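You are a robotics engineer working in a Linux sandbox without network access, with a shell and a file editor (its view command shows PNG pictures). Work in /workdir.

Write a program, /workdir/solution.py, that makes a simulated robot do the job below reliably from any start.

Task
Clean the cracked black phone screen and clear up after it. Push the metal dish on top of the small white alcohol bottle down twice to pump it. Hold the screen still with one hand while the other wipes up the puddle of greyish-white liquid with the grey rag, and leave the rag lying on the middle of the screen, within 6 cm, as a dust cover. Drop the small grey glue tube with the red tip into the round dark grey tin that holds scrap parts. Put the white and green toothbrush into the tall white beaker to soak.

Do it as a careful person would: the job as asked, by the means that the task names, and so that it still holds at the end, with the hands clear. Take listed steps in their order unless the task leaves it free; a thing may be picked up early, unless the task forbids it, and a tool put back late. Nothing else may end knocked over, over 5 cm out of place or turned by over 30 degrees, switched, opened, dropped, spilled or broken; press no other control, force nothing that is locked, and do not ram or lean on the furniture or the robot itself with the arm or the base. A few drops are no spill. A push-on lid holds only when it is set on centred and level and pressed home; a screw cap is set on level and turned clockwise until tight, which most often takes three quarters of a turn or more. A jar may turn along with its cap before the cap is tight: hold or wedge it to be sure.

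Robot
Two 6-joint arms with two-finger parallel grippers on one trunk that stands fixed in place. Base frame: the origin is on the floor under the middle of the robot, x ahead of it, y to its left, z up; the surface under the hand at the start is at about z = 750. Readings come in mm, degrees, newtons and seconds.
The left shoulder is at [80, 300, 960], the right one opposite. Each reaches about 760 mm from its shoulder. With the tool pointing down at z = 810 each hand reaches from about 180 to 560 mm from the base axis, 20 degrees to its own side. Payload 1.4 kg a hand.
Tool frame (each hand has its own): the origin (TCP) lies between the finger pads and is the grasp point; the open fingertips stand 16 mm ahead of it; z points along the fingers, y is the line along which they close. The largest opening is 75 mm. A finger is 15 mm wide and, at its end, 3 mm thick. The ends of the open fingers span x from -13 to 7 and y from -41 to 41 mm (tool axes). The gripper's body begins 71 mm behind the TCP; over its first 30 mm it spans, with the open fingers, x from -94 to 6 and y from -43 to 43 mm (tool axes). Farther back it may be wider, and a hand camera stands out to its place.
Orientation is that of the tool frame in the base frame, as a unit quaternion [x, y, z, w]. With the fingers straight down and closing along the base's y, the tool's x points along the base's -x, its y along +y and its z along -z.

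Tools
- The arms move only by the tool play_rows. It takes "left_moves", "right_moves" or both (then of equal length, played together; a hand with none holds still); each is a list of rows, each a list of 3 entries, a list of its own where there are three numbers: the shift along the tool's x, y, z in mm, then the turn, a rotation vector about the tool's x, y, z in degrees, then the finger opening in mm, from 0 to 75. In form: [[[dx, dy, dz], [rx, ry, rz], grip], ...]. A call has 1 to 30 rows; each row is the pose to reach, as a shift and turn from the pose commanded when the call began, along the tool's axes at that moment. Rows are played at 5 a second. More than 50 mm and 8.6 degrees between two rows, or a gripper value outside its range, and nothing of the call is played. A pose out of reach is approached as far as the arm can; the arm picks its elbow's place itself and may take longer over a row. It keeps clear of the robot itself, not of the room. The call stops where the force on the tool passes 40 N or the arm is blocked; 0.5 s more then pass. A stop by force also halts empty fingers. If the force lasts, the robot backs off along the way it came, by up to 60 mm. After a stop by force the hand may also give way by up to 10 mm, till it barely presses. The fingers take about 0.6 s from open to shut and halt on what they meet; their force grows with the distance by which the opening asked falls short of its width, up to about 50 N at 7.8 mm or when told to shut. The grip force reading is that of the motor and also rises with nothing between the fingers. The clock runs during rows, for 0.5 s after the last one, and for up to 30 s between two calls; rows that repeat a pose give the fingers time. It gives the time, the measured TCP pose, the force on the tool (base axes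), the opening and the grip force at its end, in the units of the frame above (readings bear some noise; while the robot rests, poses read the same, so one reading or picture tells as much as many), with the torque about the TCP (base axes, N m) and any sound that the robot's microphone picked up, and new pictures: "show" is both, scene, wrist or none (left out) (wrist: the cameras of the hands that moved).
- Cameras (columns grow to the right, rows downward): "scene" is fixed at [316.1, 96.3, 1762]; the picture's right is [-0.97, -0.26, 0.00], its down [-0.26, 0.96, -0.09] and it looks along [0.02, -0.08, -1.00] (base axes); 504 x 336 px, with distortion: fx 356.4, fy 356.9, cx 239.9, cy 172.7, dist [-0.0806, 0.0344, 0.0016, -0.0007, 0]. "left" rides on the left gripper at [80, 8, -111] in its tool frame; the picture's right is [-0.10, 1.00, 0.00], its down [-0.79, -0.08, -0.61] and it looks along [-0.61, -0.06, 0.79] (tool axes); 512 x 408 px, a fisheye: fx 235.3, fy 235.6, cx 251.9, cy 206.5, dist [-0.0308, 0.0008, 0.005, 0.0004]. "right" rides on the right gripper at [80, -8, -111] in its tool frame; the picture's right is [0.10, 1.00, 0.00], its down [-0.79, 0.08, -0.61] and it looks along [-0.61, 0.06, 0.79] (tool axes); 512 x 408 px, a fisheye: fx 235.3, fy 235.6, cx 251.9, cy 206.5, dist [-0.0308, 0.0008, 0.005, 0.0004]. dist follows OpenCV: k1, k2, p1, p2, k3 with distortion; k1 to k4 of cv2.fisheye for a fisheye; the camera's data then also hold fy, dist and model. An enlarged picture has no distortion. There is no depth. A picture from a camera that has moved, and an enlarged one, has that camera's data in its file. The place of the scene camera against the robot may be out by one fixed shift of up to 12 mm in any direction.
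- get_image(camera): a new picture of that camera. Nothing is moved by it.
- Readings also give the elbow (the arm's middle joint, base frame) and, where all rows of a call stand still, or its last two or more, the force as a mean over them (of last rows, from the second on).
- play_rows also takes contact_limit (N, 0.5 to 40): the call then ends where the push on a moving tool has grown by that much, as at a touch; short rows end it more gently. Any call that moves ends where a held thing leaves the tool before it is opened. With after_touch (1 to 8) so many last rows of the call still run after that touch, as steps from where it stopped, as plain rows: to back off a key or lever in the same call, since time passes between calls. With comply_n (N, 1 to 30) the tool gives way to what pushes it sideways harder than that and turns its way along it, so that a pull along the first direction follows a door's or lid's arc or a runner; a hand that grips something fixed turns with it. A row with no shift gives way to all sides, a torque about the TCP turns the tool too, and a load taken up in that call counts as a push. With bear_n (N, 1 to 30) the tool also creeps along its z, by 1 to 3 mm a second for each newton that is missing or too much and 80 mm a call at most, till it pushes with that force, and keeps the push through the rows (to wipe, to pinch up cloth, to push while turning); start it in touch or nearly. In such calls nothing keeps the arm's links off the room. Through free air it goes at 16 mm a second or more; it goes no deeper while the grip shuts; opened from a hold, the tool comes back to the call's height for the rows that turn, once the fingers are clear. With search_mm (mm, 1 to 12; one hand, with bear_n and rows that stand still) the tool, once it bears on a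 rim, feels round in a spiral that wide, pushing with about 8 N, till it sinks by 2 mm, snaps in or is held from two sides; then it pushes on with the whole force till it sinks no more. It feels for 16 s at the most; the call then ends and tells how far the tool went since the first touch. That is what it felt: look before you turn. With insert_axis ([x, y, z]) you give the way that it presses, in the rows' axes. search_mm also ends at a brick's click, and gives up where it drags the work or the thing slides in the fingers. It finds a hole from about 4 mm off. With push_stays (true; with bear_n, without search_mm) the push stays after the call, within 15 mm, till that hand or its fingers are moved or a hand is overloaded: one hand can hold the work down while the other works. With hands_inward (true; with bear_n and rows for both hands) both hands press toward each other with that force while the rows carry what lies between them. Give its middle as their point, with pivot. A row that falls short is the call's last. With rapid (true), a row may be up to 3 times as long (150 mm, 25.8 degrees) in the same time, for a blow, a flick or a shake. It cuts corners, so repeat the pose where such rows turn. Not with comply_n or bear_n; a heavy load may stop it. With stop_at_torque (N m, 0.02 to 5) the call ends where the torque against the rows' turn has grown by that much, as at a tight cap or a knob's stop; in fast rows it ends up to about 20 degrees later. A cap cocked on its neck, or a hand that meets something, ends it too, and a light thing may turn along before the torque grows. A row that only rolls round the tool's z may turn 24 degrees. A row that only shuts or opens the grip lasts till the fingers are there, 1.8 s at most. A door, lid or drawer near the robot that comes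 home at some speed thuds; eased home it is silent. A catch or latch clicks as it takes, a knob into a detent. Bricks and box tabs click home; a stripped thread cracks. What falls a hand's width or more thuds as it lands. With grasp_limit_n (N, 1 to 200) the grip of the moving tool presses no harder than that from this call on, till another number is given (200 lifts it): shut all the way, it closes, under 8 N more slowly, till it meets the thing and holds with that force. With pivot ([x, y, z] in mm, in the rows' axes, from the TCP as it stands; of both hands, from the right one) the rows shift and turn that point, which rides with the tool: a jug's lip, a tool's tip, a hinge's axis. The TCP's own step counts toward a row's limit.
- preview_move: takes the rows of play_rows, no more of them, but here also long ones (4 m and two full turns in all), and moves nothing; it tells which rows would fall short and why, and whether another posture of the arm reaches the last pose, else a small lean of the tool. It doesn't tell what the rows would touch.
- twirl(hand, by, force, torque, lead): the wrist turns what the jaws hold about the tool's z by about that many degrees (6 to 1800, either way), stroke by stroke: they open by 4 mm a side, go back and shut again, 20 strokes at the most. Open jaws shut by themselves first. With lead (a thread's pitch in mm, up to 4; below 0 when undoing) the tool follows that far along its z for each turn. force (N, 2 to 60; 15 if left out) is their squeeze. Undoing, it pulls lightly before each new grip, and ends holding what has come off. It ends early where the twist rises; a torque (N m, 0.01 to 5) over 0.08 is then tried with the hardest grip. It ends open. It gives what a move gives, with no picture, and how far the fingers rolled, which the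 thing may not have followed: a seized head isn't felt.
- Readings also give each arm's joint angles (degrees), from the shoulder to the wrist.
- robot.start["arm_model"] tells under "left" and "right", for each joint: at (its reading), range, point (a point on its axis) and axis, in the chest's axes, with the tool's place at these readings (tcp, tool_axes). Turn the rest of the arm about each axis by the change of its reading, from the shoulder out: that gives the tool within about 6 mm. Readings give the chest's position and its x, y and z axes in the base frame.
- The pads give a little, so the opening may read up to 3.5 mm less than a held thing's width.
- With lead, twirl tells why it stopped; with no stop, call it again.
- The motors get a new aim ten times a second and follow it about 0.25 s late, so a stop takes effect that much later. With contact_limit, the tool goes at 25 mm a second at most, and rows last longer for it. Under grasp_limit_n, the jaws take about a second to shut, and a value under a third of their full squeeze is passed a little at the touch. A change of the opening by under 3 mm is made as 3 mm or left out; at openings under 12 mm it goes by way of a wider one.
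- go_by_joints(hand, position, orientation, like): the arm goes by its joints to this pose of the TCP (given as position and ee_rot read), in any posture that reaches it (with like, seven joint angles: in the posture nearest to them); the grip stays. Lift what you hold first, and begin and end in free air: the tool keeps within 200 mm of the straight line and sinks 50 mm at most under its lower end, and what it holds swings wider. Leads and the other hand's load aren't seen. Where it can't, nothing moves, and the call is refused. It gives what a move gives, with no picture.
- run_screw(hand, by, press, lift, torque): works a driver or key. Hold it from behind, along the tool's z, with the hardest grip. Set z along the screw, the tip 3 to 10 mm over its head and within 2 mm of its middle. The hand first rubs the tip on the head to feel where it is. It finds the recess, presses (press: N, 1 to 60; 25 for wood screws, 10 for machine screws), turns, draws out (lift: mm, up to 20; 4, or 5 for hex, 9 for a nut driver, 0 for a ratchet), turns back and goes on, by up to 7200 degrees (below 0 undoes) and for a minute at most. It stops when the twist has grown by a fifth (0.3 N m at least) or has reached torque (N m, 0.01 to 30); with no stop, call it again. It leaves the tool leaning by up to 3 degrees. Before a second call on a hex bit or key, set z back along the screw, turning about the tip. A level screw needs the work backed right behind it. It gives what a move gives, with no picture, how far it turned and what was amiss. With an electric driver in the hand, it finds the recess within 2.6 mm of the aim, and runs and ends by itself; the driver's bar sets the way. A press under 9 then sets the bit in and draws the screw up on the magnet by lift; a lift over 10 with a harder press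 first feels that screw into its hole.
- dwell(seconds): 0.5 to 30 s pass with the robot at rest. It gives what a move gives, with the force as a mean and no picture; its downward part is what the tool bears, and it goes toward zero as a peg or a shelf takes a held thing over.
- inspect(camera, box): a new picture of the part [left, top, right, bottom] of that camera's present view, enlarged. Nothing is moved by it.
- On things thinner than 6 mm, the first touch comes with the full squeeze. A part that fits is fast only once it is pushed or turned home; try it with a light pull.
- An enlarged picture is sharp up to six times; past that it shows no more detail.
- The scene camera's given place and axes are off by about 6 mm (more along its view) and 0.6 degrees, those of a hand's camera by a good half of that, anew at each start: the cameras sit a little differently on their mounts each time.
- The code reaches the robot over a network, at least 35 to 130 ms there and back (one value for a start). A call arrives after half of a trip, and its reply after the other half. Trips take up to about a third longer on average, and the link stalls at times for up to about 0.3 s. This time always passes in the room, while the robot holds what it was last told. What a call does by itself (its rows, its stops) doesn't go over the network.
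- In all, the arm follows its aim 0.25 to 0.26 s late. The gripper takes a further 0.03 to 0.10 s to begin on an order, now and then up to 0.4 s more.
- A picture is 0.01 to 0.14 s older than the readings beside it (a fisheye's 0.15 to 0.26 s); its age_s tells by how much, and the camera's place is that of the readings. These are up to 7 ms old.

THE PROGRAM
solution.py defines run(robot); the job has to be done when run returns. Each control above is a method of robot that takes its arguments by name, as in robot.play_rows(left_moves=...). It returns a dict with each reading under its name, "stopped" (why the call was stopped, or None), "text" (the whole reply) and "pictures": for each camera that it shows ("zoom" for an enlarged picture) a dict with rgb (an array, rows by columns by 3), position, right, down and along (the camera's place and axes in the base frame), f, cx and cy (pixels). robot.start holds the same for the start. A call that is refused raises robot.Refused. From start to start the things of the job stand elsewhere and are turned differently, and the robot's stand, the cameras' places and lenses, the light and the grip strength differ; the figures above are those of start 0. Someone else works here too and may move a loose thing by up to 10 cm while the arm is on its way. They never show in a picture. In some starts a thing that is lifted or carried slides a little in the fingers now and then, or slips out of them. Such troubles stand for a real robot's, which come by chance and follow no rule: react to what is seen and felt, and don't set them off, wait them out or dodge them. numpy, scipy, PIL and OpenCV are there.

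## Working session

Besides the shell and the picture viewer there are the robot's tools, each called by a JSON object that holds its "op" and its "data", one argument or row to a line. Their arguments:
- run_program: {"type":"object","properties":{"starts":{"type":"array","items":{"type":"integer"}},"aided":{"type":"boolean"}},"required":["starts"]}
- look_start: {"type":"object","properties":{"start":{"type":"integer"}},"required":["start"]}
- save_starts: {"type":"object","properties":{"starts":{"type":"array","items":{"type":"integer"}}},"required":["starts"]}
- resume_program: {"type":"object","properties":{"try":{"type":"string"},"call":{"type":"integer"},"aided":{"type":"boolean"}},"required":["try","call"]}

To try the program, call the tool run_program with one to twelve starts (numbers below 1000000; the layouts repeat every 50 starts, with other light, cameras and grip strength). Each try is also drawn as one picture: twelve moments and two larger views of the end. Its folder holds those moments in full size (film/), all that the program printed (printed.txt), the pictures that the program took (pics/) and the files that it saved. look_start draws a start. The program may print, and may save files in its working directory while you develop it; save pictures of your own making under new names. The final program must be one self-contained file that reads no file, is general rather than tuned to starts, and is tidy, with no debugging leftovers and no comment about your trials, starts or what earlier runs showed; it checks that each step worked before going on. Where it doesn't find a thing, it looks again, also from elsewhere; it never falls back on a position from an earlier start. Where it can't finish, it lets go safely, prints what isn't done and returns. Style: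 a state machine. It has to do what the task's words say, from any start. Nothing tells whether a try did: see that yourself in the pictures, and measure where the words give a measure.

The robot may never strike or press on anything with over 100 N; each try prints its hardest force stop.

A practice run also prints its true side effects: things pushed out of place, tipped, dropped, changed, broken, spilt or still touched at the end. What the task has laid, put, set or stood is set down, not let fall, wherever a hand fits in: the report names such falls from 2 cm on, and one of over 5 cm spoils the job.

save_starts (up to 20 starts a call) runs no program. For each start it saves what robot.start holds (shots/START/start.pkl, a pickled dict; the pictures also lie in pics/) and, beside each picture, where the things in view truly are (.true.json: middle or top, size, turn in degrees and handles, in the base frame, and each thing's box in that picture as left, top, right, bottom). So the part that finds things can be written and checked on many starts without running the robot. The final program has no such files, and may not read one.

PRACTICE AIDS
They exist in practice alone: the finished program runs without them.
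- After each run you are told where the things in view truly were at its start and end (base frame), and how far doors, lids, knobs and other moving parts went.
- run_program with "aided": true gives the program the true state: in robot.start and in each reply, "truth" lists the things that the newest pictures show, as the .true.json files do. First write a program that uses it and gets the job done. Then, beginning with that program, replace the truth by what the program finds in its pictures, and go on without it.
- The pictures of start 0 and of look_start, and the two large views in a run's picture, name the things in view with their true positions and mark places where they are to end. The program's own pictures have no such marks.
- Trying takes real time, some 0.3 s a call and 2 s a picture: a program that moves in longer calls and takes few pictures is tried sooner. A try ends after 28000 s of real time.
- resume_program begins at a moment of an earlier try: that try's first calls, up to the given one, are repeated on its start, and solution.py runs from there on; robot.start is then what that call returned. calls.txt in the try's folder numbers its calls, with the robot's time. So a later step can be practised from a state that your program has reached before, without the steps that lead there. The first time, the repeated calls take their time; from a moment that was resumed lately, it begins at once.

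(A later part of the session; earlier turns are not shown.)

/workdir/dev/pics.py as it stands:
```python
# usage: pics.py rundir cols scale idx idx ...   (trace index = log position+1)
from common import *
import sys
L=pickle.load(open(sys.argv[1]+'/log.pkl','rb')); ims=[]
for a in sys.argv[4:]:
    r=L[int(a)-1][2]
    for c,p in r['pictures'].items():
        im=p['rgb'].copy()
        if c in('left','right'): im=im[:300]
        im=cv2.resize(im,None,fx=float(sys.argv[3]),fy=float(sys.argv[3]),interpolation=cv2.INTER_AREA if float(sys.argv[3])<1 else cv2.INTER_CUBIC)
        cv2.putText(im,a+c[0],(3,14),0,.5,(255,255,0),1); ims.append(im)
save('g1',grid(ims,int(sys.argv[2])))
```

View /workdir/view/g1.png

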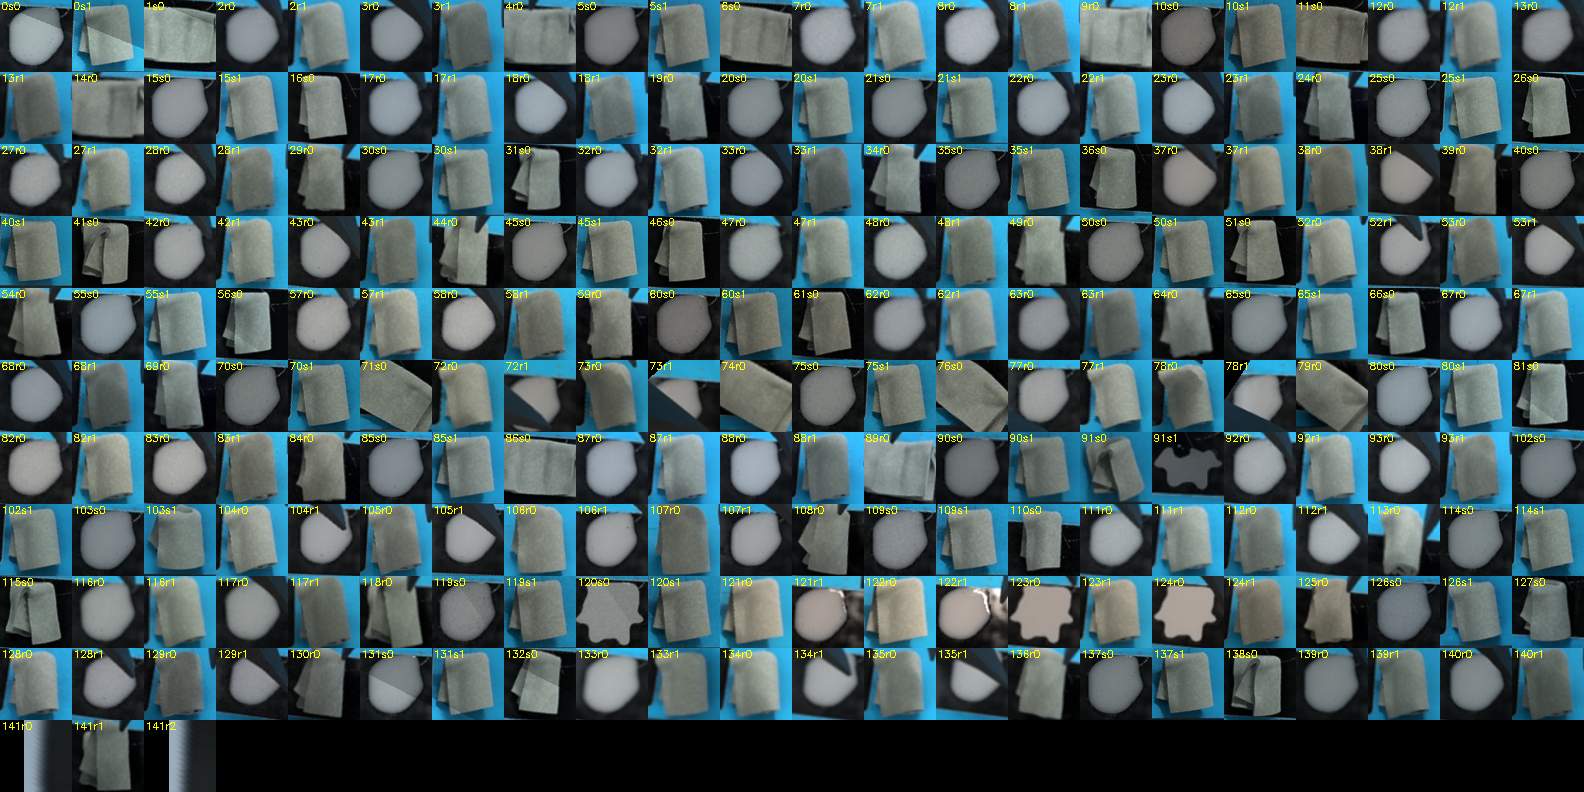

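```bash
cd /workdir/dev; python3 pics.py /workdir/runs/020_start29 2 1.4 72 74; wc -l /workdir/src/*; cat /workdir/src/p4_arm.py
```

```text
  103 /workdir/src/p1_head.py
  289 /workdir/src/p2_cams.py
  256 /workdir/src/p3_find.py
  288 /workdir/src/p4_arm.py
  606 /workdir/src/p5_job.py
 1542 total
# -------------------------------------------------------------------------------------------- arms

class Kinematics:
    """An arm's joints, as its readings count them."""

    def __init__(self, start, name):
        model, chest = start["arm_model"][name], np.array(start["chest position"])
        self.real = np.linalg.norm(model["axis"], axis=1) > 0.5
        self.rest, limits = np.array(model["at"])[self.real], np.array(model["range"])[self.real]
        self.pivots, self.shafts = np.array(model["point"])[self.real] + chest, np.array(model["axis"])[self.real]
        self.tool = np.array(model["tcp"]) + chest, Rotation.from_matrix(np.array(model["tool_axes"]).T).as_matrix()
        self.low, self.high = limits[:, 0] + [0, 0, 15, 0, 0, 0], limits[:, 1]

    def forward(self, joints):
        """The tool's position and axes, and each joint's pivot and shaft."""
        rotation, shift, pivots, shafts = np.eye(3), np.zeros(3), [], []
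        for pivot, shaft, step in zip(self.pivots, self.shafts, turn(self.shafts * (joints - self.rest)[:, None])):
            pivots.append(rotation @ pivot + shift)
            shafts.append(rotation @ shaft)
            rotation = rotation @ step
            shift = pivots[-1] - rotation @ pivot
        return rotation @ self.tool[0] + shift, rotation @ self.tool[1], np.array(pivots), np.array(shafts)

    def inverse(self, position, axes, joints=None):
        """The joints nearest to a pose, and whether they reach it."""
        joints = self.rest if joints is None else joints
        for _ in range(20):
            at, facing, pivots, shafts = self.forward(joints)
            miss = np.r_[position - at, 3 * turn_of(axes @ facing.T)]
            if np.linalg.norm(miss) < 0.05:
                return joints, True
            slope = np.r_[np.radians(np.cross(shafts, at - pivots).T), 3 * shafts.T]
            step = np.linalg.solve(slope.T @ slope + 0.005 * np.eye(6), slope.T @ miss)
            joints = np.clip(joints + step * min(1, 25 / np.abs(step).max()), self.low, self.high)
        return joints, False

    def roomy(self, joints):
        """Whether every joint is well within its range and the elbow is far from straight."""
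        return np.all(joints > self.low + [5, 5, 20, 5, 5, 7]) and np.all(joints < self.high - [5, 5, 5, 4, 5, 7])

    def give(self, joints, force):
        """By how much the soft joints must be led for the fingertips to push with this force."""
        at, axes, pivots, shafts = self.forward(joints)
        return np.degrees(np.cross(shafts, at + FINGER_TIP * axes[:, 2] - pivots) @ force / 1000 / JOINT_STIFFNESS)


class Link:
    """The robot, with the newest readings kept at hand."""

    def __init__(self, robot):
        self.robot, self.readings = robot, robot.start

    def call(self, control, **arguments):
        try:
            reply = getattr(self.robot, control)(**arguments)
        except self.robot.Refused as refusal:
            raise Trouble(f"{control} was refused ({refusal})") from refusal
        if "left_position" in reply:
            self.readings = reply
        return reply


class Arm:
    """One arm, moved in the chart's frame.

    The readings miss the true pose. That error is modelled (joint offsets, sag, a shift and turn of the chart
    and of the tool) and refined by a Kalman filter with each picture that can be matched against the chart."""

    ERROR_SPREAD = np.r_[1, 1, 1, 2, 2, 3, 0, 0.7, 0.7, 2, 2, 0, 9, 9, 4, 0.4, 0.4, 0.6, 2, 2, 2, 1.5, 1.5, 1.5]
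    ERROR_DRIFT = np.r_[0.08, 0.08, 0.08, 0.15, 0.15, 0.15, np.zeros(6), 0.6, 0.6, 0.6, 0.1, 0.1, 0.1, np.zeros(6)]

    def __init__(self, link, name):
        self.link, self.name, self.side = link, name, 1 if name == "left" else -1
        self.kinematics = Kinematics(link.readings, name)
        self.grip = min(self.opening(), 75.0)
        self.lag, self.lead = np.zeros(6), np.zeros(6)  # command less reading: by friction, and for a push
        self.load, self.taken_at = NOTHING, None  # points of what it holds, in the tool frame, and whence
        self.error, self.doubt = np.zeros(len(self.ERROR_SPREAD)), np.diag(self.ERROR_SPREAD ** 2)
        *self.mount, self.mount_quality = fit_mount(link.readings["pictures"][name], *self.read_pose(), self.grip)

    # -- where it is

    def read(self, what):
        return np.array(self.link.readings[f"{self.name}_{what}"], float)

    def read_pose(self):
        return self.read("position"), Rotation.from_quat(self.read("ee_rot")).as_matrix()

    def joints(self):
        return self.kinematics.inverse(*self.read_pose(), self.read("joint angles")[self.kinematics.real])[0]

    def opening(self):
        return float(self.read("gripper_width"))

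    def sensitivity(self, joints):
        """How each term of the error model shifts and turns the tool."""
        at, axes, pivots, shafts = self.kinematics.forward(joints)
        by_joint = np.r_[np.radians(np.cross(shafts, at - pivots).T), shafts.T]
        load = np.sum(np.cross(at + axes @ [-44, 0, -110] - pivots, -UP) * shafts, 1) / 300
        by_chart = np.eye(6)
        by_chart[:3, 3:] = np.radians(np.cross(np.eye(3), at - [400, 0, TABLE_Z]).T)
        return np.c_[by_joint, by_joint * load, by_chart, np.kron(np.eye(2), axes)]

    def pose(self, joints=None):
        """Where the tool truly is, now or at these joints."""
        joints = self.joints() if joints is None else joints
        position, axes = self.kinematics.forward(joints)[:2]
        change = self.sensitivity(joints) @ self.error
        return position + change[:3], turn(change[3:]) @ axes

    def tips(self):
        position, axes = self.pose()
        return position + FINGER_TIP * axes[:, 2]

    def solve(self, position, axes):
        """The joints at which the tool is truly in this pose, or None if it cannot be."""
        joints = self.kinematics.inverse(position, axes)[0]
        for _ in range(2):
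            change = self.sensitivity(joints) @ self.error
            joints, reached = self.kinematics.inverse(position - change[:3], turn(-change[3:]) @ axes, joints)
            if not reached:
                return None
        return joints

    def aim(self, position, axes):
        joints = self.solve(position, axes)
        if joints is None:
            raise Trouble(f"a place is out of the {self.name} arm's reach")
        return joints

    def reaches(self, position, axes):
        joints = self.solve(position, axes)
        if joints is None or not self.kinematics.roomy(joints):
            return False
        position, axes = self.kinematics.forward(joints)[:2]
        return position[0] + np.min(hand_points(0) @ axes[0]) > BODY_FRONT

    def bearing(self, place):
        return yaw_of(place - self.kinematics.pivots[0])

    # -- moving

    def path(self, position, axes, stride=35, joints=None):
        """Joints to pass on the straight way to a pose, easing in and out; the tool turns as its joints allow."""
        joints, goal = self.joints() if joints is None else joints, self.aim(position, axes)
        start, end, travel = self.kinematics.forward(joints)[0], self.kinematics.forward(goal)[0], goal - joints
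        turning = np.linalg.norm([abs(travel[0]) + abs(travel[5]), travel[1:4].sum(), travel[4]])
        count = int(1.6 * max(np.linalg.norm(end - start) / stride, turning / 6)) + 3
        way = [joints]
        for share in (1 - np.cos(np.pi * np.arange(1, count + 1) / count)) / 2:
            facing = self.kinematics.forward(joints + travel * share)[1]
            following, reached = self.kinematics.inverse(start + (end - start) * share, facing, way[-1])
            if not reached:
                return [joints + travel * share for share in np.linspace(0, 1, 2 * count)[1:]]
            way.append(following)
        return way[1:]

    def play(self, way, push=(0, 0, 0), **options):
        """Passes these joints, each led by what friction holds it back, and ends pushing with that force."""
        joints, lag, rows = self.joints(), self.lag, []
        position, axes = self.kinematics.forward(joints + lag + self.lead)[:2]
        leads = np.linspace(self.lead, self.kinematics.give(way[-1], push), len(way) + 1)[1:]
        for following, lead in zip(way, leads):
            lag, joints = np.clip(lag + 4 * (following - joints), -JOINT_FRICTION, JOINT_FRICTION), following
            place, facing = self.kinematics.forward(joints + lag + lead)[:2]
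            rows.append([(axes.T @ (place - position)).tolist(), turn_of(axes.T @ facing).tolist(), float(self.grip)])
        stopped = self.link.call("play_rows", **{f"{self.name}_moves": rows}, **options)["stopped"]
        trailing = joints + lag + leads[-1] - self.joints()
        self.lag = np.clip(trailing, -JOINT_FRICTION, JOINT_FRICTION) * (not stopped)
        self.lead = (trailing - self.lag) * (np.any(push) and not stopped and "bear_n" not in options)
        trace("play", self.name, len(rows), np.array(push), {k: v for k, v in options.items() if k != "insert_axis"}, "tips", self.tips(), "miss", self.read_pose()[0] - self.kinematics.forward(joints)[0], "F", self.read("wrist_force"), "w", self.opening(), stopped, self.link.readings["time_s"])
        if stopped:
            dropped = len(self.load) and self.opening() < 1.5
            raise (Trouble if dropped else Hindered)(f"the {self.name} arm {stopped}")

    def move(self, position, axes=None, stride=35, within=np.inf):
        """Goes straight to a pose through free air and, if asked, works off what friction leaves."""
        axes, misses = self.pose()[1] if axes is None else axes, [np.inf]
        while len(misses) < 5:
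            way = self.path(position, axes, stride)
            for first in range(0, len(way), 30):
                self.play(way[first:first + 30])
            misses.append(np.linalg.norm(self.pose()[0] - position))
            if misses[-1] < within:
                return
            if misses[-1] > max(0.75 * misses[-2], within + 5):
                raise Hindered(f"something holds the {self.name} hand back")

    def rise(self, height, stride=20):
        """Takes any push away and goes straight up."""
        if np.any(self.lead):
            self.play([self.joints()] * 4)
        self.move(self.pose()[0] + height * UP, stride=stride)

    def bear(self, force, way):
        """Passes these joints while the tool keeps pushing down with that force."""
        self.play(way, bear_n=force, insert_axis=(self.read_pose()[1].T @ -UP).tolist())

    def set_grip(self, opening, rows=2, **options):
        self.grip = opening
        self.play([self.joints()] * rows, **options)

    def grasp(self, points, force):
        """Shuts the fingers on a thing with these points, lifts it and checks that it came along."""
        opening = self.grip
        self.set_grip(0, 6, grasp_limit_n=force)
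        position, axes = self.pose()
        self.load, self.taken_at = (points - position) @ axes, (position, axes, opening)
        self.check_load()
        self.rise(45, 12)
        self.check_load()

    def check_load(self):
        if self.opening() < 1.5:
            raise Trouble(f"the {self.name} hand is empty")

    def release(self, opening):
        self.load = NOTHING
        self.set_grip(opening, 4)

    # -- seeing

    def hide_in(self, view):
        """Marks what this hand and its load cover in a view."""
        position, axes = self.pose()
        parts = [finger_corners(self.opening(), side) for side in (-1, 1)] + [box_points([8, -94], [-50, 50], [-66, -200])]
        for part in parts + [self.load] * (len(self.load) > 0):
            view.hide(position + part @ axes.T, 3)

    def view(self, picture):
        """This hand's picture with the camera's best known pose."""
        view, (position, axes) = View(picture), self.pose()
        view.position, view.axes = position + axes @ self.mount[0], axes @ self.mount[1]
        rows, columns = np.indices(view.usable.shape)
        view.usable[np.hypot(columns - view.centre[0], rows - view.centre[1]) > 1.02 * view.focal[0]] = 0
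        self.hide_in(view)
        return view

    def learn(self, charts, view):
        """Matches a view against the charts and refines the error model by it."""
        effect = self.sensitivity(self.joints())
        self.doubt = self.doubt + np.diag(self.ERROR_DRIFT ** 2)
        expected = effect @ self.doubt @ effect.T
        found = register(charts, view, self.pose()[0], expected)
        trace("learn", self.name, self.pose()[0], "sd", np.sqrt(np.diag(expected)), "->", found and found[0], found and np.sqrt(np.diag(found[1])))
        if found:
            gain = self.doubt @ effect.T @ np.linalg.inv(expected)
            self.error = self.error + gain @ found[0]
            self.doubt = self.doubt - gain @ (expected - found[1]) @ gain.T
        return bool(found)

    def look(self, charts):
        view = self.view(self.link.call("get_image", camera=self.name)["pictures"][self.name])
        self.learn(charts, view)
        return view


@dataclass
class Reach:
    """A way to put the fingertips to a thing: how far from its middle, at what height and how turned."""
    offset: np.ndarray
    level: float
    axes: np.ndarray
    opening: float = 0.0
    aligned: bool = False  # offset and axes are given against the thing's yaw

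    def pose(self, thing, lift=0.0):
        spin = turn(thing.yaw * self.aligned * UP)
        axes = spin @ self.axes
        return at_height(thing.place + spin @ self.offset, self.level + lift) - FINGER_TIP * axes[:, 2], axes

    def points(self, thing):
        position, axes = self.pose(thing)
        return position + hand_points(self.opening) @ axes.T


def pinch(along, ground, flip, tilt, opening):
    """A reach across a slim thing, with the lower corner of the fingertips at the ground's height."""
    return Reach(along * heading(0), ground + 7.5 * abs(np.sin(np.radians(tilt))), attitude(flip, tilt), opening, True)


def clearance(points, solids, rings=()):
    """The least gap between points and upright cylinders, each given as (place, radius, top); rings are hollow."""
    gaps = [np.maximum(apart(points, place) - radius, points[:, 2] - top).min() for place, radius, top in solids]
    gaps += [np.maximum(np.abs(apart(points, place) - radius) - 2, points[:, 2] - top).min() for place, radius, top in rings]
    return min(gaps, default=np.inf)
```

```bash
cd /workdir/src; sed -n 1,520p p5_job.py
```

```text
# --------------------------------------------------------------------------------------- the bench

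class Bench:
    """What is known of the bench, and the ways to look at it and to move over it."""

    SHAPES = {"beaker": (BEAKER_RADIUS + 1, BEAKER_TOP), "dish": (BOTTLE_RADIUS, DISH_TOP),
              "tin": (TIN_RADIUS + 1, TABLE_Z + TIN_HEIGHT), "rag": (36, MAT_Z + 32)}

    def __init__(self, robot):
        self.link = Link(robot)
        self.left, self.right = Arm(self.link, "left"), Arm(self.link, "right")
        self.things, self.charts, self.camera_lift = {}, None, 0.0
        self.puddle = np.zeros((0, 2))  # in the screen's frame
        self.aimed, self.shunned = None, []  # the pose last closed in on, and those at which a hand was hindered

    # -- seeing

    def scene_view(self, picture):
        view = View(picture)
        view.position[2] += self.camera_lift
        return view

    def clear_views(self):
        """With the hands out of its way, the scene camera's picture and enlarged ones that cover the work area."""
        for arm in (self.left, self.right):
            self.park(arm)
        whole = self.scene_view(self.link.call("get_image", camera="scene")["pictures"]["scene"])
        size = np.array(whole.rgb.shape[1::-1])
        tile = np.round(size / 3)
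        pixels = whole.project(box_points(np.arange(*WORK_AREA[:, 0], 15), np.arange(*WORK_AREA[:, 1], 15), [TABLE_Z]))
        low, high = np.maximum(pixels.min(0) - 4, 0), np.minimum(pixels.max(0) + 4, size)
        counts = np.maximum(np.ceil((high - low - 8) / (tile - 8)), 1).astype(int)
        views = [whole]
        for corner in itertools.product(*map(np.linspace, low, high - tile, counts)):
            corner = np.clip(np.round(corner), 0, size - tile)
            if np.all((pixels > corner + 6) & (pixels < corner + tile - 6), 1).sum() > 12:
                box = [int(value) for value in (*corner, *(corner + tile))]
                views.append(self.scene_view(self.link.call("inspect", camera="scene", box=box)["pictures"]["zoom"]))
        return views

    def outline(self, name):
        """Corners of a convex body round a tall thing."""
        radius, top = self.SHAPES[name]
        return np.concatenate([circle(at_height(self.things[name].place, z), radius + 2) for z in (TABLE_Z, top)])

    def spot(self, name, views, area):
        """Looks for a thing in these views, leaving out what may pass for it, and notes where it is."""
        lookalikes = {"rag": ("beaker", "dish"), "tin": ("beaker",), "dish": ("beaker",)}.get(name, ())
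        hidden = [self.outline(other) for other in lookalikes if other in self.things]
        found = self.spot_rag(views, area, hidden) if name == "rag" else FINDERS[name](views, area, hidden)
        trace("spot", name, found)
        if found:
            self.things[name] = found
        return found

    def spot_rag(self, views, area, hidden):
        """The puddle looks much like the rag, so it counts only if the rag lay on it or shows nowhere else."""
        if not len(self.puddle):
            return find_rag(views, area, hidden)
        puddle = np.array([self.things["screen"].point(*place) for place in self.puddle])
        on_it = area is BENCH or "rag" in self.things and apart(puddle, self.things["rag"].place).min() < 10
        return find_rag(views, area, hidden + [puddle]) or (find_rag(views, area, hidden) if on_it else None)

    def sight(self, name, views):
        """Looks for a thing where it was, and then farther round."""
        place = self.things[name].place
        return (self.spot(name, views, around(place, SIZES[name] + 25))
                or self.spot(name, views, around(place, SIZES[name] + 125)))

    def search(self, name):
        """Looks for a thing all over the bench: with the scene camera, then with the hands' cameras."""
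        views = self.clear_views()
        if name != "beaker":
            self.spot("beaker", views, BENCH)
        if self.spot(name, views, BENCH):
            return True
        for arm in (self.left, self.right):
            for x, y, tilt in ((400, 230, 10), (400, 60, 10), (560, 130, 45)):
                self.travel(arm, np.array([x, y * arm.side, 950.0]), attitude(arm.bearing([x, y * arm.side, 0]), tilt))
                if self.spot(name, [arm.look(self.charts)], BENCH):
                    return True
            self.park(arm)
        return False

    def locate(self, name, anew=False):
        if (anew or name not in self.things) and not self.search(name):
            raise Trouble(f"the {name} is nowhere to be seen")
        return self.things[name]

    def make_charts(self):
        """Finds the things with the scene camera, whose height the screen's known length corrects."""
        first, views = self.link.robot.start, self.clear_views()
        if self.spot("screen", views, BENCH):
            height = views[0].position[2] - SCREEN_Z
            lift = height / screen_scale(views, self.things["screen"]) - height
            self.camera_lift += lift
            for view in views:
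                view.position[2] += lift
        for name in FINDERS:
            if self.spot(name, views, BENCH) and name == "screen":
                self.puddle = wet_spots([views], self.things["screen"])
        tall = [self.outline(name) for name in self.SHAPES if name in self.things]
        self.charts = [Chart(views, 2.5, 8, 7, tall), Chart(views, 1.25, 10, 13, tall)]
        now, self.link.readings = self.link.readings, first
        for arm in (self.left, self.right):
            arm.learn(self.charts, arm.view(first["pictures"][arm.name]))
        self.link.readings = now

    # -- moving

    def obstacles(self, but=None):
        return [(self.things[name].place, *shape) for name, shape in self.SHAPES.items()
                if name in self.things and name != but]

    def raised(self, arm, position, axes, level):
        """A pose within reach at that level, as nearly over this one as can be."""
        bearing = arm.bearing(position)
        for back, tilt in sorted(itertools.product(range(0, 130, 20), (0, 12, 24, 36)), key=sum):
            pose = at_height(position - back * heading(bearing), level), turn(-tilt * heading(bearing + 90)) @ axes
            if arm.reaches(*pose):
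                return pose
        return position, axes

    def travel(self, arm, position, axes):
        """Goes to a pose by a way that is high enough for the hand and its load to clear what stands on the bench."""
        points, routes = np.r_[hand_points(max(arm.opening(), arm.grip)), arm.load], []
        start, goal = arm.pose(), (position, axes)
        for level in min(start[0][2], position[2]) + np.arange(0, 260, 25):
            ends = [self.raised(arm, *end, level) if level > end[0][2] + 5 else end for end in (start, goal)]
            way = [arm.pose(joints) for joints in arm.path(*ends[1], 45, arm.solve(*ends[0]))]
            swept = np.concatenate([place + points @ facing.T for place, facing in ends + way])
            routes.append((min(clearance(swept, self.obstacles()), swept[:, 2].min() - MAT_Z - 10), ends))
            if routes[-1][0] > 25:
                break
        gap, ends = max(routes, key=lambda route: route[0])
        trace("travel", arm.name, position, "levels", len(routes), "gap", gap)
        if gap < 10:
            raise Trouble(f"the {arm.name} hand has no clear way")
        for stop in [end for end in ends if end is not start and end is not goal] + [goal]:
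            arm.move(*stop)

    def park(self, arm):
        place = np.array([300.0, 325.0 * arm.side, 1080.0])
        if np.linalg.norm(arm.pose()[0] - place) > 30:
            self.travel(arm, place, attitude(0, 35))

    def best(self, arm, thing, options, lift):
        """Of (merit, reach) pairs, the best reach that the arm can take up, also from that much higher, or None.

        A nearly straight elbow counts against a reach, because the arm settles badly there; so does being
        like one that was hindered before."""
        chosen, highest = None, -np.inf
        for merit, reach in sorted(options, key=lambda option: -option[0]):
            if merit < highest:
                break
            position, axes = reach.pose(thing)
            if arm.reaches(position, axes) and arm.reaches(*reach.pose(thing, lift)):
                merit -= 0.6 * max(56 - arm.aim(position, axes)[2], 0)
                merit -= 15 * sum(apart(position, place) < 30 and np.linalg.norm(turn_of(axes @ facing.T)) < 12
                                  for place, facing in self.shunned)
                if merit > highest:
                    chosen, highest = reach, merit
        trace("best", highest, chosen and (chosen.offset, chosen.opening, arm.aim(*chosen.pose(thing))))
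        return chosen

    def close_in(self, arm, name, plan, high, low, beside=None):
        """Brings the hand low over a thing, finding it anew on the way down; gives the reach that plan chose.

        If the thing, or the one beside it, has been moved, the way is planned again."""
        names, missed = [name] + [beside] * (beside in self.things), 0
        for _ in range(5):
            planned = {each: self.locate(each) for each in names}
            reach = plan(planned[name])
            if reach is None:
                raise Trouble(f"the {arm.name} hand has no room at the {name}")
            self.aimed = reach.pose(planned[name])
            arm.grip = arm.grip if len(arm.load) else reach.opening
            self.travel(arm, *reach.pose(planned[name], high))
            for lift in (high, low):
                if lift == low:
                    arm.move(*reach.pose(self.things[name], low), stride=20)
                view = arm.look(self.charts)
                seen = [self.sight(each, [view]) for each in names][0]
                if not all(self.things[each].stays(planned[each], reach.aligned) for each in names):
                    break
                if not seen and missed < 1 + (lift == high):
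                    missed += 1
                    self.locate(name, anew=lift == high)
                    break
            else:
                return reach
        raise Trouble(f"the {arm.name} hand could not close in on the {name}")

    def put_back(self, arm):
        position, axes, opening = arm.taken_at
        self.travel(arm, position + 45 * UP, axes)
        with suppress(Trouble):
            arm.move(position + 2 * UP, axes, stride=10)
        arm.release(opening)
        arm.rise(45)

    # -- planning

    def plan_pump(self, arm, dish):
        """The dish lies far out behind the beaker: the hand comes in on a slant, with its flat side down, and
        presses a little off the middle if that gives it more room."""
        bearing, rolls, options = arm.bearing(dish.place), (-120, -110, -100, -90, -75, 75, 90, 105), []
        for swing, tilt, roll, aside in itertools.product(range(-35, 26, 5), range(25, 76, 5), rolls, (0, 8)):
            axes = attitude(bearing + swing * arm.side, tilt, 0, roll * arm.side)
            reach = Reach(aside * heading(bearing + 120 * arm.side), DISH_TOP - DISH_STROKE, axes)
            gap = clearance(reach.points(dish), self.obstacles("dish"))
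            if gap > 5:
                awkward = 0.2 * tilt + 0.1 * abs(swing) + 0.05 * abs(abs(roll) - 90) + 0.4 * aside
                options.append((min(gap, 22) - awkward, reach))
        return self.best(arm, dish, options, 75)

    def plan_hold(self, screen):
        """Shut fingers on the screen's left end, with the hand leaning away from the one that wipes."""
        options = [(-abs(tilt) - abs(spin), Reach(64 * heading(0), SCREEN_Z, attitude(spin - 90, tilt, -28), 0, True))
                   for tilt in (0, 10, 20, 30) for spin in (0, -15, 15)]
        return self.best(self.left, screen, options, 70)

    def plan_rag(self, rag):
        """The fingers close across the folded rag's shorter side."""
        options = []
        for spin, tilt in itertools.product(range(0, 360, 15), (0, 15)):
            reach = Reach(0 * UP, MAT_Z + 8, attitude(rag.yaw + spin, tilt), 62)
            gap = clearance(reach.points(rag), self.obstacles("rag"))
            if gap > 5:
                options.append((10 * np.cos(np.radians(2 * spin)) + 5 * heading(rag.yaw + spin)[0] - tilt, reach))
        return self.best(self.right, rag, options, 75)

    def plan_tube(self, tube):
        """Right beside the tin the fingers open less, and their slanting backs may graze it."""
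        options = []
        for along, flip, tilt, opening in itertools.product((-20, -14, -8, -2), (0, 180), (-10, 0, 10, 20, 30), (30, 22, 15)):
            reach = pinch(along, TABLE_Z, flip, tilt, opening)
            gap = clearance(reach.points(tube), self.obstacles())
            if gap > -6:
                awkward = 0.15 * abs(tilt) + 0.03 * (along + 8) ** 2 + 0.04 * (30 - opening) ** 2
                options.append((min(gap, 14) + min(gap, 2) - awkward, reach))
        return self.best(self.left, tube, options, 75)

    def plan_tin(self, tin):
        """The held tube lies level in the middle of the tin, just over the parts in it."""
        arm, options = self.left, []
        for spin in range(0, 360, 15):
            axes = turn(spin * UP) @ arm.taken_at[1]
            middle = axes @ (arm.load.mean(0) - FINGER_TIP * UP)
            reach = Reach(-0.75 * middle, TABLE_Z + 21 - middle[2], axes, 18)
            gap = clearance(reach.points(tin), self.obstacles("tin"))
            if gap > 5:
                facing = -axes[:, 0] @ heading(arm.bearing(tin.place))
                options.append((min(gap, 25) + 5 * facing, reach))
        return self.best(arm, tin, options, 80)

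    def brush_reaches(self, brush, room, head_first):
        """Reaches for the brush with their merits. Only with its head toward the hand's camera, and the fingers
        slanting toward that head, can the wrist stand it on its head in the beaker."""
        if head_first:
            reaches = [(-0.3 * abs(along + 34) - 0.5 * abs(tilt + 20), pinch(along, MAT_Z + 1, 180, tilt, 36))
                       for along in (-40, -34, -28) for tilt in (-20, -12)]
        else:
            reaches = [(-0.1 * abs(along + 12) - 0.1 * tilt, pinch(along, MAT_Z + 2.5, flip, tilt, 32))
                       for along in (-20, -12, -6, 0) for tilt in (0, 12, 24) for flip in (0, 180)]
        options = []
        for merit, reach in reaches:
            fingers = [brush.point(reach.offset[0] + a, b) for a in (-6, 6) for b in (-19, -14, 14, 19)]
            free, gap = room.free(np.array(fingers)).min(), room.clearance(reach.points(brush))
            if clearance(reach.points(brush), self.obstacles()) > 6 and (free > 2 and gap > 40 or not head_first):
                options.append((merit + min(free, 6) + 0.3 * min(gap, 40), reach))
        return options

    def plan_brush(self, brush, room):
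        return (self.best(self.right, brush, self.brush_reaches(brush, room, True), 75)
                or self.best(self.right, brush, self.brush_reaches(brush, room, False), 75))

    def plan_turn(self, brush, reach, room):
        """A free place where the brush can be laid down from this grip and taken again head first."""
        arm = self.right
        places = box_points(np.arange(-160, 161, 8), np.arange(-160, 241, 8), [0]) + brush.place
        ranked = []
        for yaw in range(0, 360, 6):
            line = places[:, None] + np.linspace(-BRUSH_HALF, BRUSH_HALF, 15)[:, None] * heading(yaw)
            free = (room.free(line) - np.interp(range(15), [0, 2, 7, 9], [10, 21, 21, 8])).min(1)
            off_bearing = np.abs((yaw - yaw_of((places - arm.kinematics.pivots[0]).T) + 180) % 360 - 180)
            merit = np.minimum(free, 14) - 0.02 * apart(places, brush.place) - 0.1 * np.abs(off_bearing - 90)
            ranked += [(merit[i], Thing(places[i], yaw)) for i in np.flatnonzero((free > 2) & (abs(off_bearing - 90) < 30))]
        again = pinch(-34, MAT_Z, 180, -20, 36)
        roomy = (laid for _, laid in sorted(ranked, key=lambda entry: -entry[0])
                 if min(room.clearance(each.points(laid)) for each in (reach, again)) > 55)
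        for laid in itertools.islice(roomy, 150):
            if (clearance(reach.points(laid), self.obstacles()) > 10 and arm.reaches(*reach.pose(laid))
                    and arm.reaches(*reach.pose(laid, 50)) and self.best(arm, laid, self.brush_reaches(laid, room, True), 75)):
                trace("lay at", laid, len(ranked))
                return laid
        raise Trouble("there is no free place to turn the brush on")

    def plan_soak(self, beaker):
        """The held brush stands steeply on its head in the beaker, leaning away from the hand."""
        arm, options = self.right, []
        tail, head = arm.load[:4].mean(0), arm.load[4:].mean(0)
        for swing, tilt in itertools.product(range(-30, 31, 10), range(40, 76, 4)):
            axes = attitude(arm.bearing(beaker.place) + swing, tilt)
            steepness = np.degrees(np.arcsin((axes @ (tail - head))[2] / (2 * BRUSH_HALF)))
            tips = axes @ (FINGER_TIP * UP - head)
            reach = Reach(0.6 * tips, BEAKER_FLOOR + 3 + tips[2], axes, 32)
            gap = clearance(reach.points(beaker), self.obstacles("beaker"), [(beaker.place, BEAKER_RADIUS - 1, BEAKER_TOP)])
            if gap > 3:
                options.append((min(gap, 16) - 0.6 * abs(steepness - 78) - 0.1 * abs(swing), reach))
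        return self.best(arm, beaker, options, 135)


# ----------------------------------------------------------------------------------------- the job

class Job(Bench):
    """The state machine: each state is a method that does one step, checks it and names the next state.

    The job falls into parts, listed by their first states. After trouble the hands are freed and the part
    begins again."""

    TRIES = 4
    PARTS = {"survey": "look over the bench", "pump": "pump the alcohol bottle twice",
             "take_rag": "wipe the screen and leave the rag on its middle",
             "take_tube": "drop the glue tube into the tin", "take_brush": "put the toothbrush into the beaker",
             "review": "clear the hands and check the bench"}

    def __init__(self, robot):
        super().__init__(robot)
        self.part, self.trouble, self.tries = None, None, Counter()
        self.done, self.undone = set(), {}
        self.strokes, self.wiping_rounds, self.wiped = 0, 0, False
        self.room, self.brush_reach, self.brush_turns = None, None, 0

    def work(self):
        state = "choose"
        while state != "end":
            trace("STATE", state)
            try:
                state = getattr(self, state)()
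            except Exception as trouble:
                trace("TROUBLE", trouble if isinstance(trouble, Trouble) else traceback.format_exc())
                state, self.trouble = "recover", trouble
        for part, reason in self.undone.items():
            print(f"Not done: {self.PARTS[part]} ({reason}).")
        if not self.undone:
            print("The job is done.")

    def choose(self):
        """Begins the first part that is neither done nor given up."""
        for part in self.PARTS:
            if part not in self.done and part not in self.undone:
                if self.tries[part] < self.TRIES and "survey" not in self.undone:
                    self.part = part
                    self.tries[part] += 1
                    return part
                self.undone[part] = self.trouble
        return "end"

    def tick_off(self):
        self.done.add(self.part)
        return "choose"

    def recover(self):
        for arm, step in itertools.product((self.right, self.left), (self.let_go, self.park)):
            with suppress(Exception):
                step(arm)
        lost = {"pump": "dish", "take_rag": "rag", "take_tube": "tube", "take_brush": "brush"}.get(self.part)
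        self.things.pop(lost, None)
        if isinstance(self.trouble, Hindered) and self.aimed:
            self.shunned.append(self.aimed)
        return "choose"

    def let_go(self, arm):
        """Lifts a hand off the work and sets down what it still holds."""
        if arm.opening() < 1.5:
            arm.load = NOTHING
        if arm.tips()[2] < BEAKER_TOP + 30:
            with suppress(Trouble):
                arm.rise(45)
        if len(arm.load):
            self.put_back(arm)

    def survey(self):
        self.make_charts()
        self.locate("beaker")
        return "tick_off"

    # -- the pump

    def pump(self):
        arm = self.left if self.plan_pump(self.left, self.locate("dish")) else self.right
        reach = self.close_in(arm, "dish", partial(self.plan_pump, arm), 75, 44, beside="beaker")
        dish = self.things["dish"]
        while self.strokes < 2:
            arm.move(*reach.pose(dish, DISH_STROKE + 8), stride=12)
            arm.play(arm.path(*reach.pose(dish), 5), push=-6 * UP)
            depth = DISH_TOP - arm.tips()[2]
            if depth < DISH_STROKE + 1:
                with suppress(Trouble):  # a stop here only tells that the dish is home
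                    arm.play(arm.path(*reach.pose(dish), 5), push=-7.5 * UP)
                depth = max(depth, DISH_TOP - arm.tips()[2])
            trace("depth", depth, apart(arm.tips(), dish.place))
            if not 2 < depth < DISH_STROKE + 13 or apart(arm.tips(), dish.place) > DISH_RADIUS:
                raise Trouble("the fingers did not press the dish home")
            self.strokes += 1
            arm.rise(45)
        return "tick_off"

    # -- the screen

    def take_rag(self):
        arm = self.right
        self.locate("screen")
        reach = self.close_in(arm, "rag", self.plan_rag, 75, 38)
        arm.move(*reach.pose(self.things.pop("rag")), stride=10, within=4)
        position, axes = arm.pose()
        arm.grasp(position + box_points([-32, 32], [-22, 22], [-8, 24]) @ axes.T, 200)
        self.travel(arm, *self.over_screen(-125, 0, 60))
        return "hold_screen"

    def hold_screen(self):
        arm = self.left
        reach = self.close_in(arm, "screen", self.plan_hold, 70, 25)
        screen = self.things["screen"]
        arm.move(*reach.pose(screen, 5), stride=8)
        arm.play(arm.path(*reach.pose(screen), 2), push=-8 * UP)
        arm.look(self.charts)
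        self.check_hold()
        self.travel(self.right, *self.over_screen(-110, 0, 60))
        return "lay_rag" if self.wiped else "wipe"

    def check_hold(self):
        tips = self.left.tips()
        on_it = np.all(np.abs(self.things["screen"].local(tips)) < SCREEN_HALF - 4) and abs(tips[2] - SCREEN_Z) < 7
        if not on_it or self.left.read("wrist_force")[2] < 3:
            raise Trouble("the left hand does not hold the screen down")

    def over_screen(self, along, across, height):
        """The wiping hand's pose with its fingertips over a place on the screen, leaning away from the other hand."""
        return Reach(np.array([along, across, 0]), SCREEN_Z + height, attitude(-90, 0, 12), 0, True).pose(self.things["screen"])

    def scrub(self, first, last, across):
        """Rubs twice to and fro along one lane of the screen."""
        arm = self.right
        self.check_hold()
        arm.move(*self.over_screen(first, across, 28))
        arm.move(*self.over_screen(first, across, 8), stride=10)
        arm.bear(2, [arm.joints()] * 4)
        height = arm.tips()[2] - SCREEN_Z
        shares = (1 - np.cos(np.pi * np.arange(1, 29) / 7)) / 2
        arm.bear(2, [arm.aim(*self.over_screen(first + (last - first) * share, across, height)) for share in shares])
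        arm.rise(32)
        arm.check_load()

    def wet_left(self):
        """What both hands' cameras still show wet, with the rag drawn aside."""
        self.right.move(*self.over_screen(-110, 0, 60))
        views = [arm.look(self.charts) for arm in (self.left, self.right)]
        self.right.hide_in(views[0])
        self.left.hide_in(views[1])
        wet = wet_spots([[view] for view in views], self.things["screen"])
        return wet[wet[:, 0] < 35]

    def wipe(self):
        """Scrubs in lanes wherever liquid shows, round after round till none is left.

        The rag is set down at the wetter end, since it trails in a stroke and pushes the last drops ahead of it."""
        wet = self.puddle if len(self.puddle) else np.array([[-50.0, -30.0], [5.0, 30.0]])
        low, high = np.percentile(wet, [1, 99], axis=0)
        ends = np.clip(low[0] - 8, -66, -25), np.clip(high[0] + 10, -20, 22)
        near, far = np.clip([low[1], high[1]], -23, 23)
        for across in np.linspace(near, far, int((far - near) / 17) + 2):
            self.scrub(*(ends if np.median(wet[:, 0]) < -10 else ends[::-1]), across)
        self.puddle = self.wet_left()
        trace("wet left", len(self.puddle))
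        self.wiping_rounds += 1
        if len(self.puddle) >= 8:
            if self.wiping_rounds < self.TRIES:
                return "wipe"
            self.undone[self.part] = "some liquid still shows on the screen"
        self.wiped, self.puddle = True, self.puddle[:0]
        return "lay_rag"

    def lay_rag(self):
        arm = self.right
        arm.move(*self.over_screen(2, 0, 35))
        arm.move(*self.over_screen(2, 0, 7), stride=10)
        arm.release(45)
        arm.rise(70)
        view = arm.look(self.charts)
        self.park(arm)
        self.left.rise(55)
        if not self.rag_on_screen([view]) and not self.rag_on_screen(self.clear_views()):
            raise Trouble("the rag does not lie on the middle of the screen")
        return "tick_off"

    def rag_on_screen(self, views):
        middle = self.things["screen"].place
        rag = self.spot("rag", views, around(middle, 110))
        return rag is not None and apart(rag.place, middle) < 42

    # -- the tube

    def take_tube(self):
        arm = self.left
        self.locate("tin")
        if self.tries[self.part] > 1 and self.tube_in_tin(self.clear_views()):
            return "tick_off"
        reach = self.close_in(arm, "tube", self.plan_tube, 75, 30, beside="tin")
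        tube = self.things["tube"]
        arm.move(*reach.pose(tube, 12), stride=10, within=2.5)
        arm.move(*reach.pose(tube, -2), stride=6)
        arm.grasp(tube.corners(28, 4, [TABLE_Z, TABLE_Z + 7.5]), 15)
        return "drop_tube"

    def drop_tube(self):
        arm = self.left
        reach = self.close_in(arm, "tin", self.plan_tin, 75, 32)
        tin = self.things["tin"]
```

```bash
cd /workdir/src; sed -n 520,610p p5_job.py; cat p1_head.py
```

```text
        tin = self.things["tin"]
        arm.move(*reach.pose(tin, 24), stride=10, within=3)
        arm.move(*reach.pose(tin), stride=8)
        arm.check_load()
        arm.release(reach.opening)
        arm.rise(75)
        if not self.tube_in_tin([arm.look(self.charts)]) and not self.tube_in_tin(self.clear_views()):
            raise Trouble("the tube does not show in the tin")
        return "tick_off"

    def tube_in_tin(self, views):
        tin = self.sight("tin", views) or self.things["tin"]
        return colour_within(views, tin, TIN_RADIUS, "red") > 8

    # -- the brush

    def take_brush(self):
        views = self.clear_views()
        if self.brush_in_beaker(views):
            return "tick_off"
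        self.spot("brush", views, BENCH)
        self.room = Room(views, self.locate("brush"), self.things.get("screen"))
        self.brush_turns = 0
        return "grip_brush"

    def grip_brush(self):
        arm = self.right
        self.brush_reach = reach = self.close_in(arm, "brush", partial(self.plan_brush, room=self.room), 75, 30)
        brush = self.things["brush"]
        arm.move(*reach.pose(brush, 16), stride=10, within=2)
        arm.move(*reach.pose(brush), stride=6)
        arm.grasp(brush.corners(BRUSH_HALF, 8, [MAT_Z + 1, MAT_Z + 13]), 30)
        head_first = arm.load[4:, 0].mean() > 80
        return "soak_brush" if head_first else "turn_brush"

    def turn_brush(self):
        """Lays the brush down again so that it can be taken head first."""
        arm, reach = self.right, self.brush_reach
        self.brush_turns += 1
        if self.brush_turns > 2:
            raise Trouble("the brush cannot be taken head first")
        laid = self.plan_turn(self.things["brush"], reach, self.room)
        self.travel(arm, *reach.pose(laid, 45))
        arm.look(self.charts)
        arm.move(*reach.pose(laid, 15), stride=10, within=3)
        arm.move(*reach.pose(laid), stride=6)
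        arm.check_load()
        arm.release(reach.opening)
        arm.rise(45)
        self.things["brush"] = laid
        return "grip_brush"

    def soak_brush(self):
        arm = self.right
        reach = self.close_in(arm, "beaker", self.plan_soak, 135, 125)
        beaker = self.things["beaker"]
        arm.move(*reach.pose(beaker, 60), stride=12, within=6)
        arm.move(*reach.pose(beaker, 15), stride=10)
        arm.move(*reach.pose(beaker), stride=6)
        arm.check_load()
        arm.release(reach.opening)
        position, axes = arm.pose()
        arm.move(position - 30 * axes[:, 2] + 30 * UP, stride=12)
        if not self.brush_in_beaker(self.clear_views()):
            raise Trouble("the brush does not show in the beaker")
        return "tick_off"

    def brush_in_beaker(self, views):
        beaker = self.sight("beaker", views) or self.things["beaker"]
        return colour_within(views, beaker, BEAKER_RADIUS, "green") > 40

    # -- the end

    def review(self):
        """With the hands clear, looks whether all that was done still holds; what does not is done again."""
        views = self.clear_views()
        results = {"take_rag": self.rag_on_screen, "take_tube": self.tube_in_tin, "take_brush": self.brush_in_beaker}
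        spoilt = {part for part in self.done & set(results)
                  if not results[part](views) and self.spot(part.removeprefix("take_"), views, BENCH)}
        if spoilt:
            self.done -= spoilt
            raise Trouble("a thing has not stayed where it was put")
        return "tick_off"


def run(robot):
    Job(robot).work()
"""Cleans the cracked phone screen and clears up after it.

The scene camera gives a chart of the bench. Each hand camera is calibrated on its own fingers and
matched against that chart, which tells where the fingers truly are. Every thing is found again from
close by before it is touched, and every step is checked before the state machine (Job) goes on.
Lengths are in mm, angles in degrees, forces in N.
"""
import itertools
from collections import Counter
from contextlib import suppress
from dataclasses import dataclass
from functools import lru_cache, partial

import cv2
import numpy as np
from scipy import ndimage
from scipy.optimize import least_squares, minimize
from scipy.spatial.transform import Rotation

TABLE_Z, MAT_Z, SCREEN_Z = 750.0, 753.0, 755.0
BENCH = np.array([[170.0, -450.0], [860.0, 450.0]])
WORK_AREA = np.array([[230.0, -380.0], [800.0, 380.0]])
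BODY_FRONT = 160.0  # the least x at which a hand is clear of the robot's own body
LEFT_HAND_LIMIT = -130.0  # the least y at which the left hand can pick things up
SCREEN_HALF = np.array([80.0, 37.0])
TIN_RADIUS, TIN_HEIGHT = 39.5, 35.0
BEAKER_RADIUS, BEAKER_TOP, BEAKER_FLOOR = 47.0, 866.0, 760.0
DISH_RADIUS, DISH_TOP, DISH_STROKE, BOTTLE_RADIUS = 24.0, 845.0, 7.0, 34.0
BRUSH_HALF, BRUSH_Z = 67.5, 762.0
FINGER_TIP = 16.0
JOINT_FRICTION = np.array([0.2, 0.7, 0.5, 0.4, 0.3, 0.35])  # by how much a joint trails its command
JOINT_STIFFNESS = np.array([80.0, 80.0, 80.0, 10.0, 10.0, 10.0])  # N m per radian
UP, NOTHING = np.array([0.0, 0.0, 1.0]), np.zeros((0, 3))


class Trouble(Exception):
    """A step did not work out; the text says how."""


class Hindered(Trouble):
    """A hand did not get where it was sent."""


# ---------------------------------------------------------------------------------------- geometry

def turn(vector):
    return Rotation.from_rotvec(vector, degrees=True).as_matrix()


def turn_of(matrix):
    return Rotation.from_matrix(matrix).as_rotvec(degrees=True)


def heading(yaw):
    return np.array([np.cos(np.radians(yaw)), np.sin(np.radians(yaw)), 0.0])


def yaw_of(vector):
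    return np.degrees(np.arctan2(vector[1], vector[0]))


def at_height(point, z):
    return np.array([point[0], point[1], z], float)


def apart(a, b):
    """Distance between points as seen from above."""
    return np.linalg.norm(np.asarray(a)[..., :2] - np.asarray(b)[..., :2], axis=-1)


def attitude(yaw, tilt=0.0, lean=0.0, roll=0.0):
    """Tool axes: fingers down and the camera behind them as seen along yaw; tilt swings the fingers
    forward, lean swings them to the left, roll turns the hand about them."""
    swing = turn(yaw * UP) @ turn([0, -tilt, 0]) @ turn([lean, 0, 0])
    return swing @ np.diag([-1.0, 1.0, -1.0]) @ turn(roll * UP)


def circle(centre, radius, count=36):
    return np.asarray(centre) + radius * np.array([heading(a) for a in np.arange(count) * 360 / count])


@dataclass
class Thing:
    """Where a thing was seen; yaw is the way its length (or its tip) points."""
    place: np.ndarray
    yaw: float = 0.0

    def point(self, along, across=0.0):
        return self.place + along * heading(self.yaw) + across * heading(self.yaw + 90)

    def corners(self, half_length, half_width, heights):
        return np.array([at_height(self.point(a * half_length, b * half_width), z)
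                         for a in (-1, 1) for b in (-1, 1) for z in heights])

    def local(self, points):
        return (np.asarray(points) - self.place) @ np.array([heading(self.yaw), heading(self.yaw + 90)]).T

    def stays(self, before, in_yaw=False):
        """Whether it is where it was seen before, as far as two sightings agree."""
        turned = heading(self.yaw) @ heading(before.yaw) < np.cos(np.radians(15))
        return apart(self.place, before.place) < 14 and not (in_yaw and turned)
```

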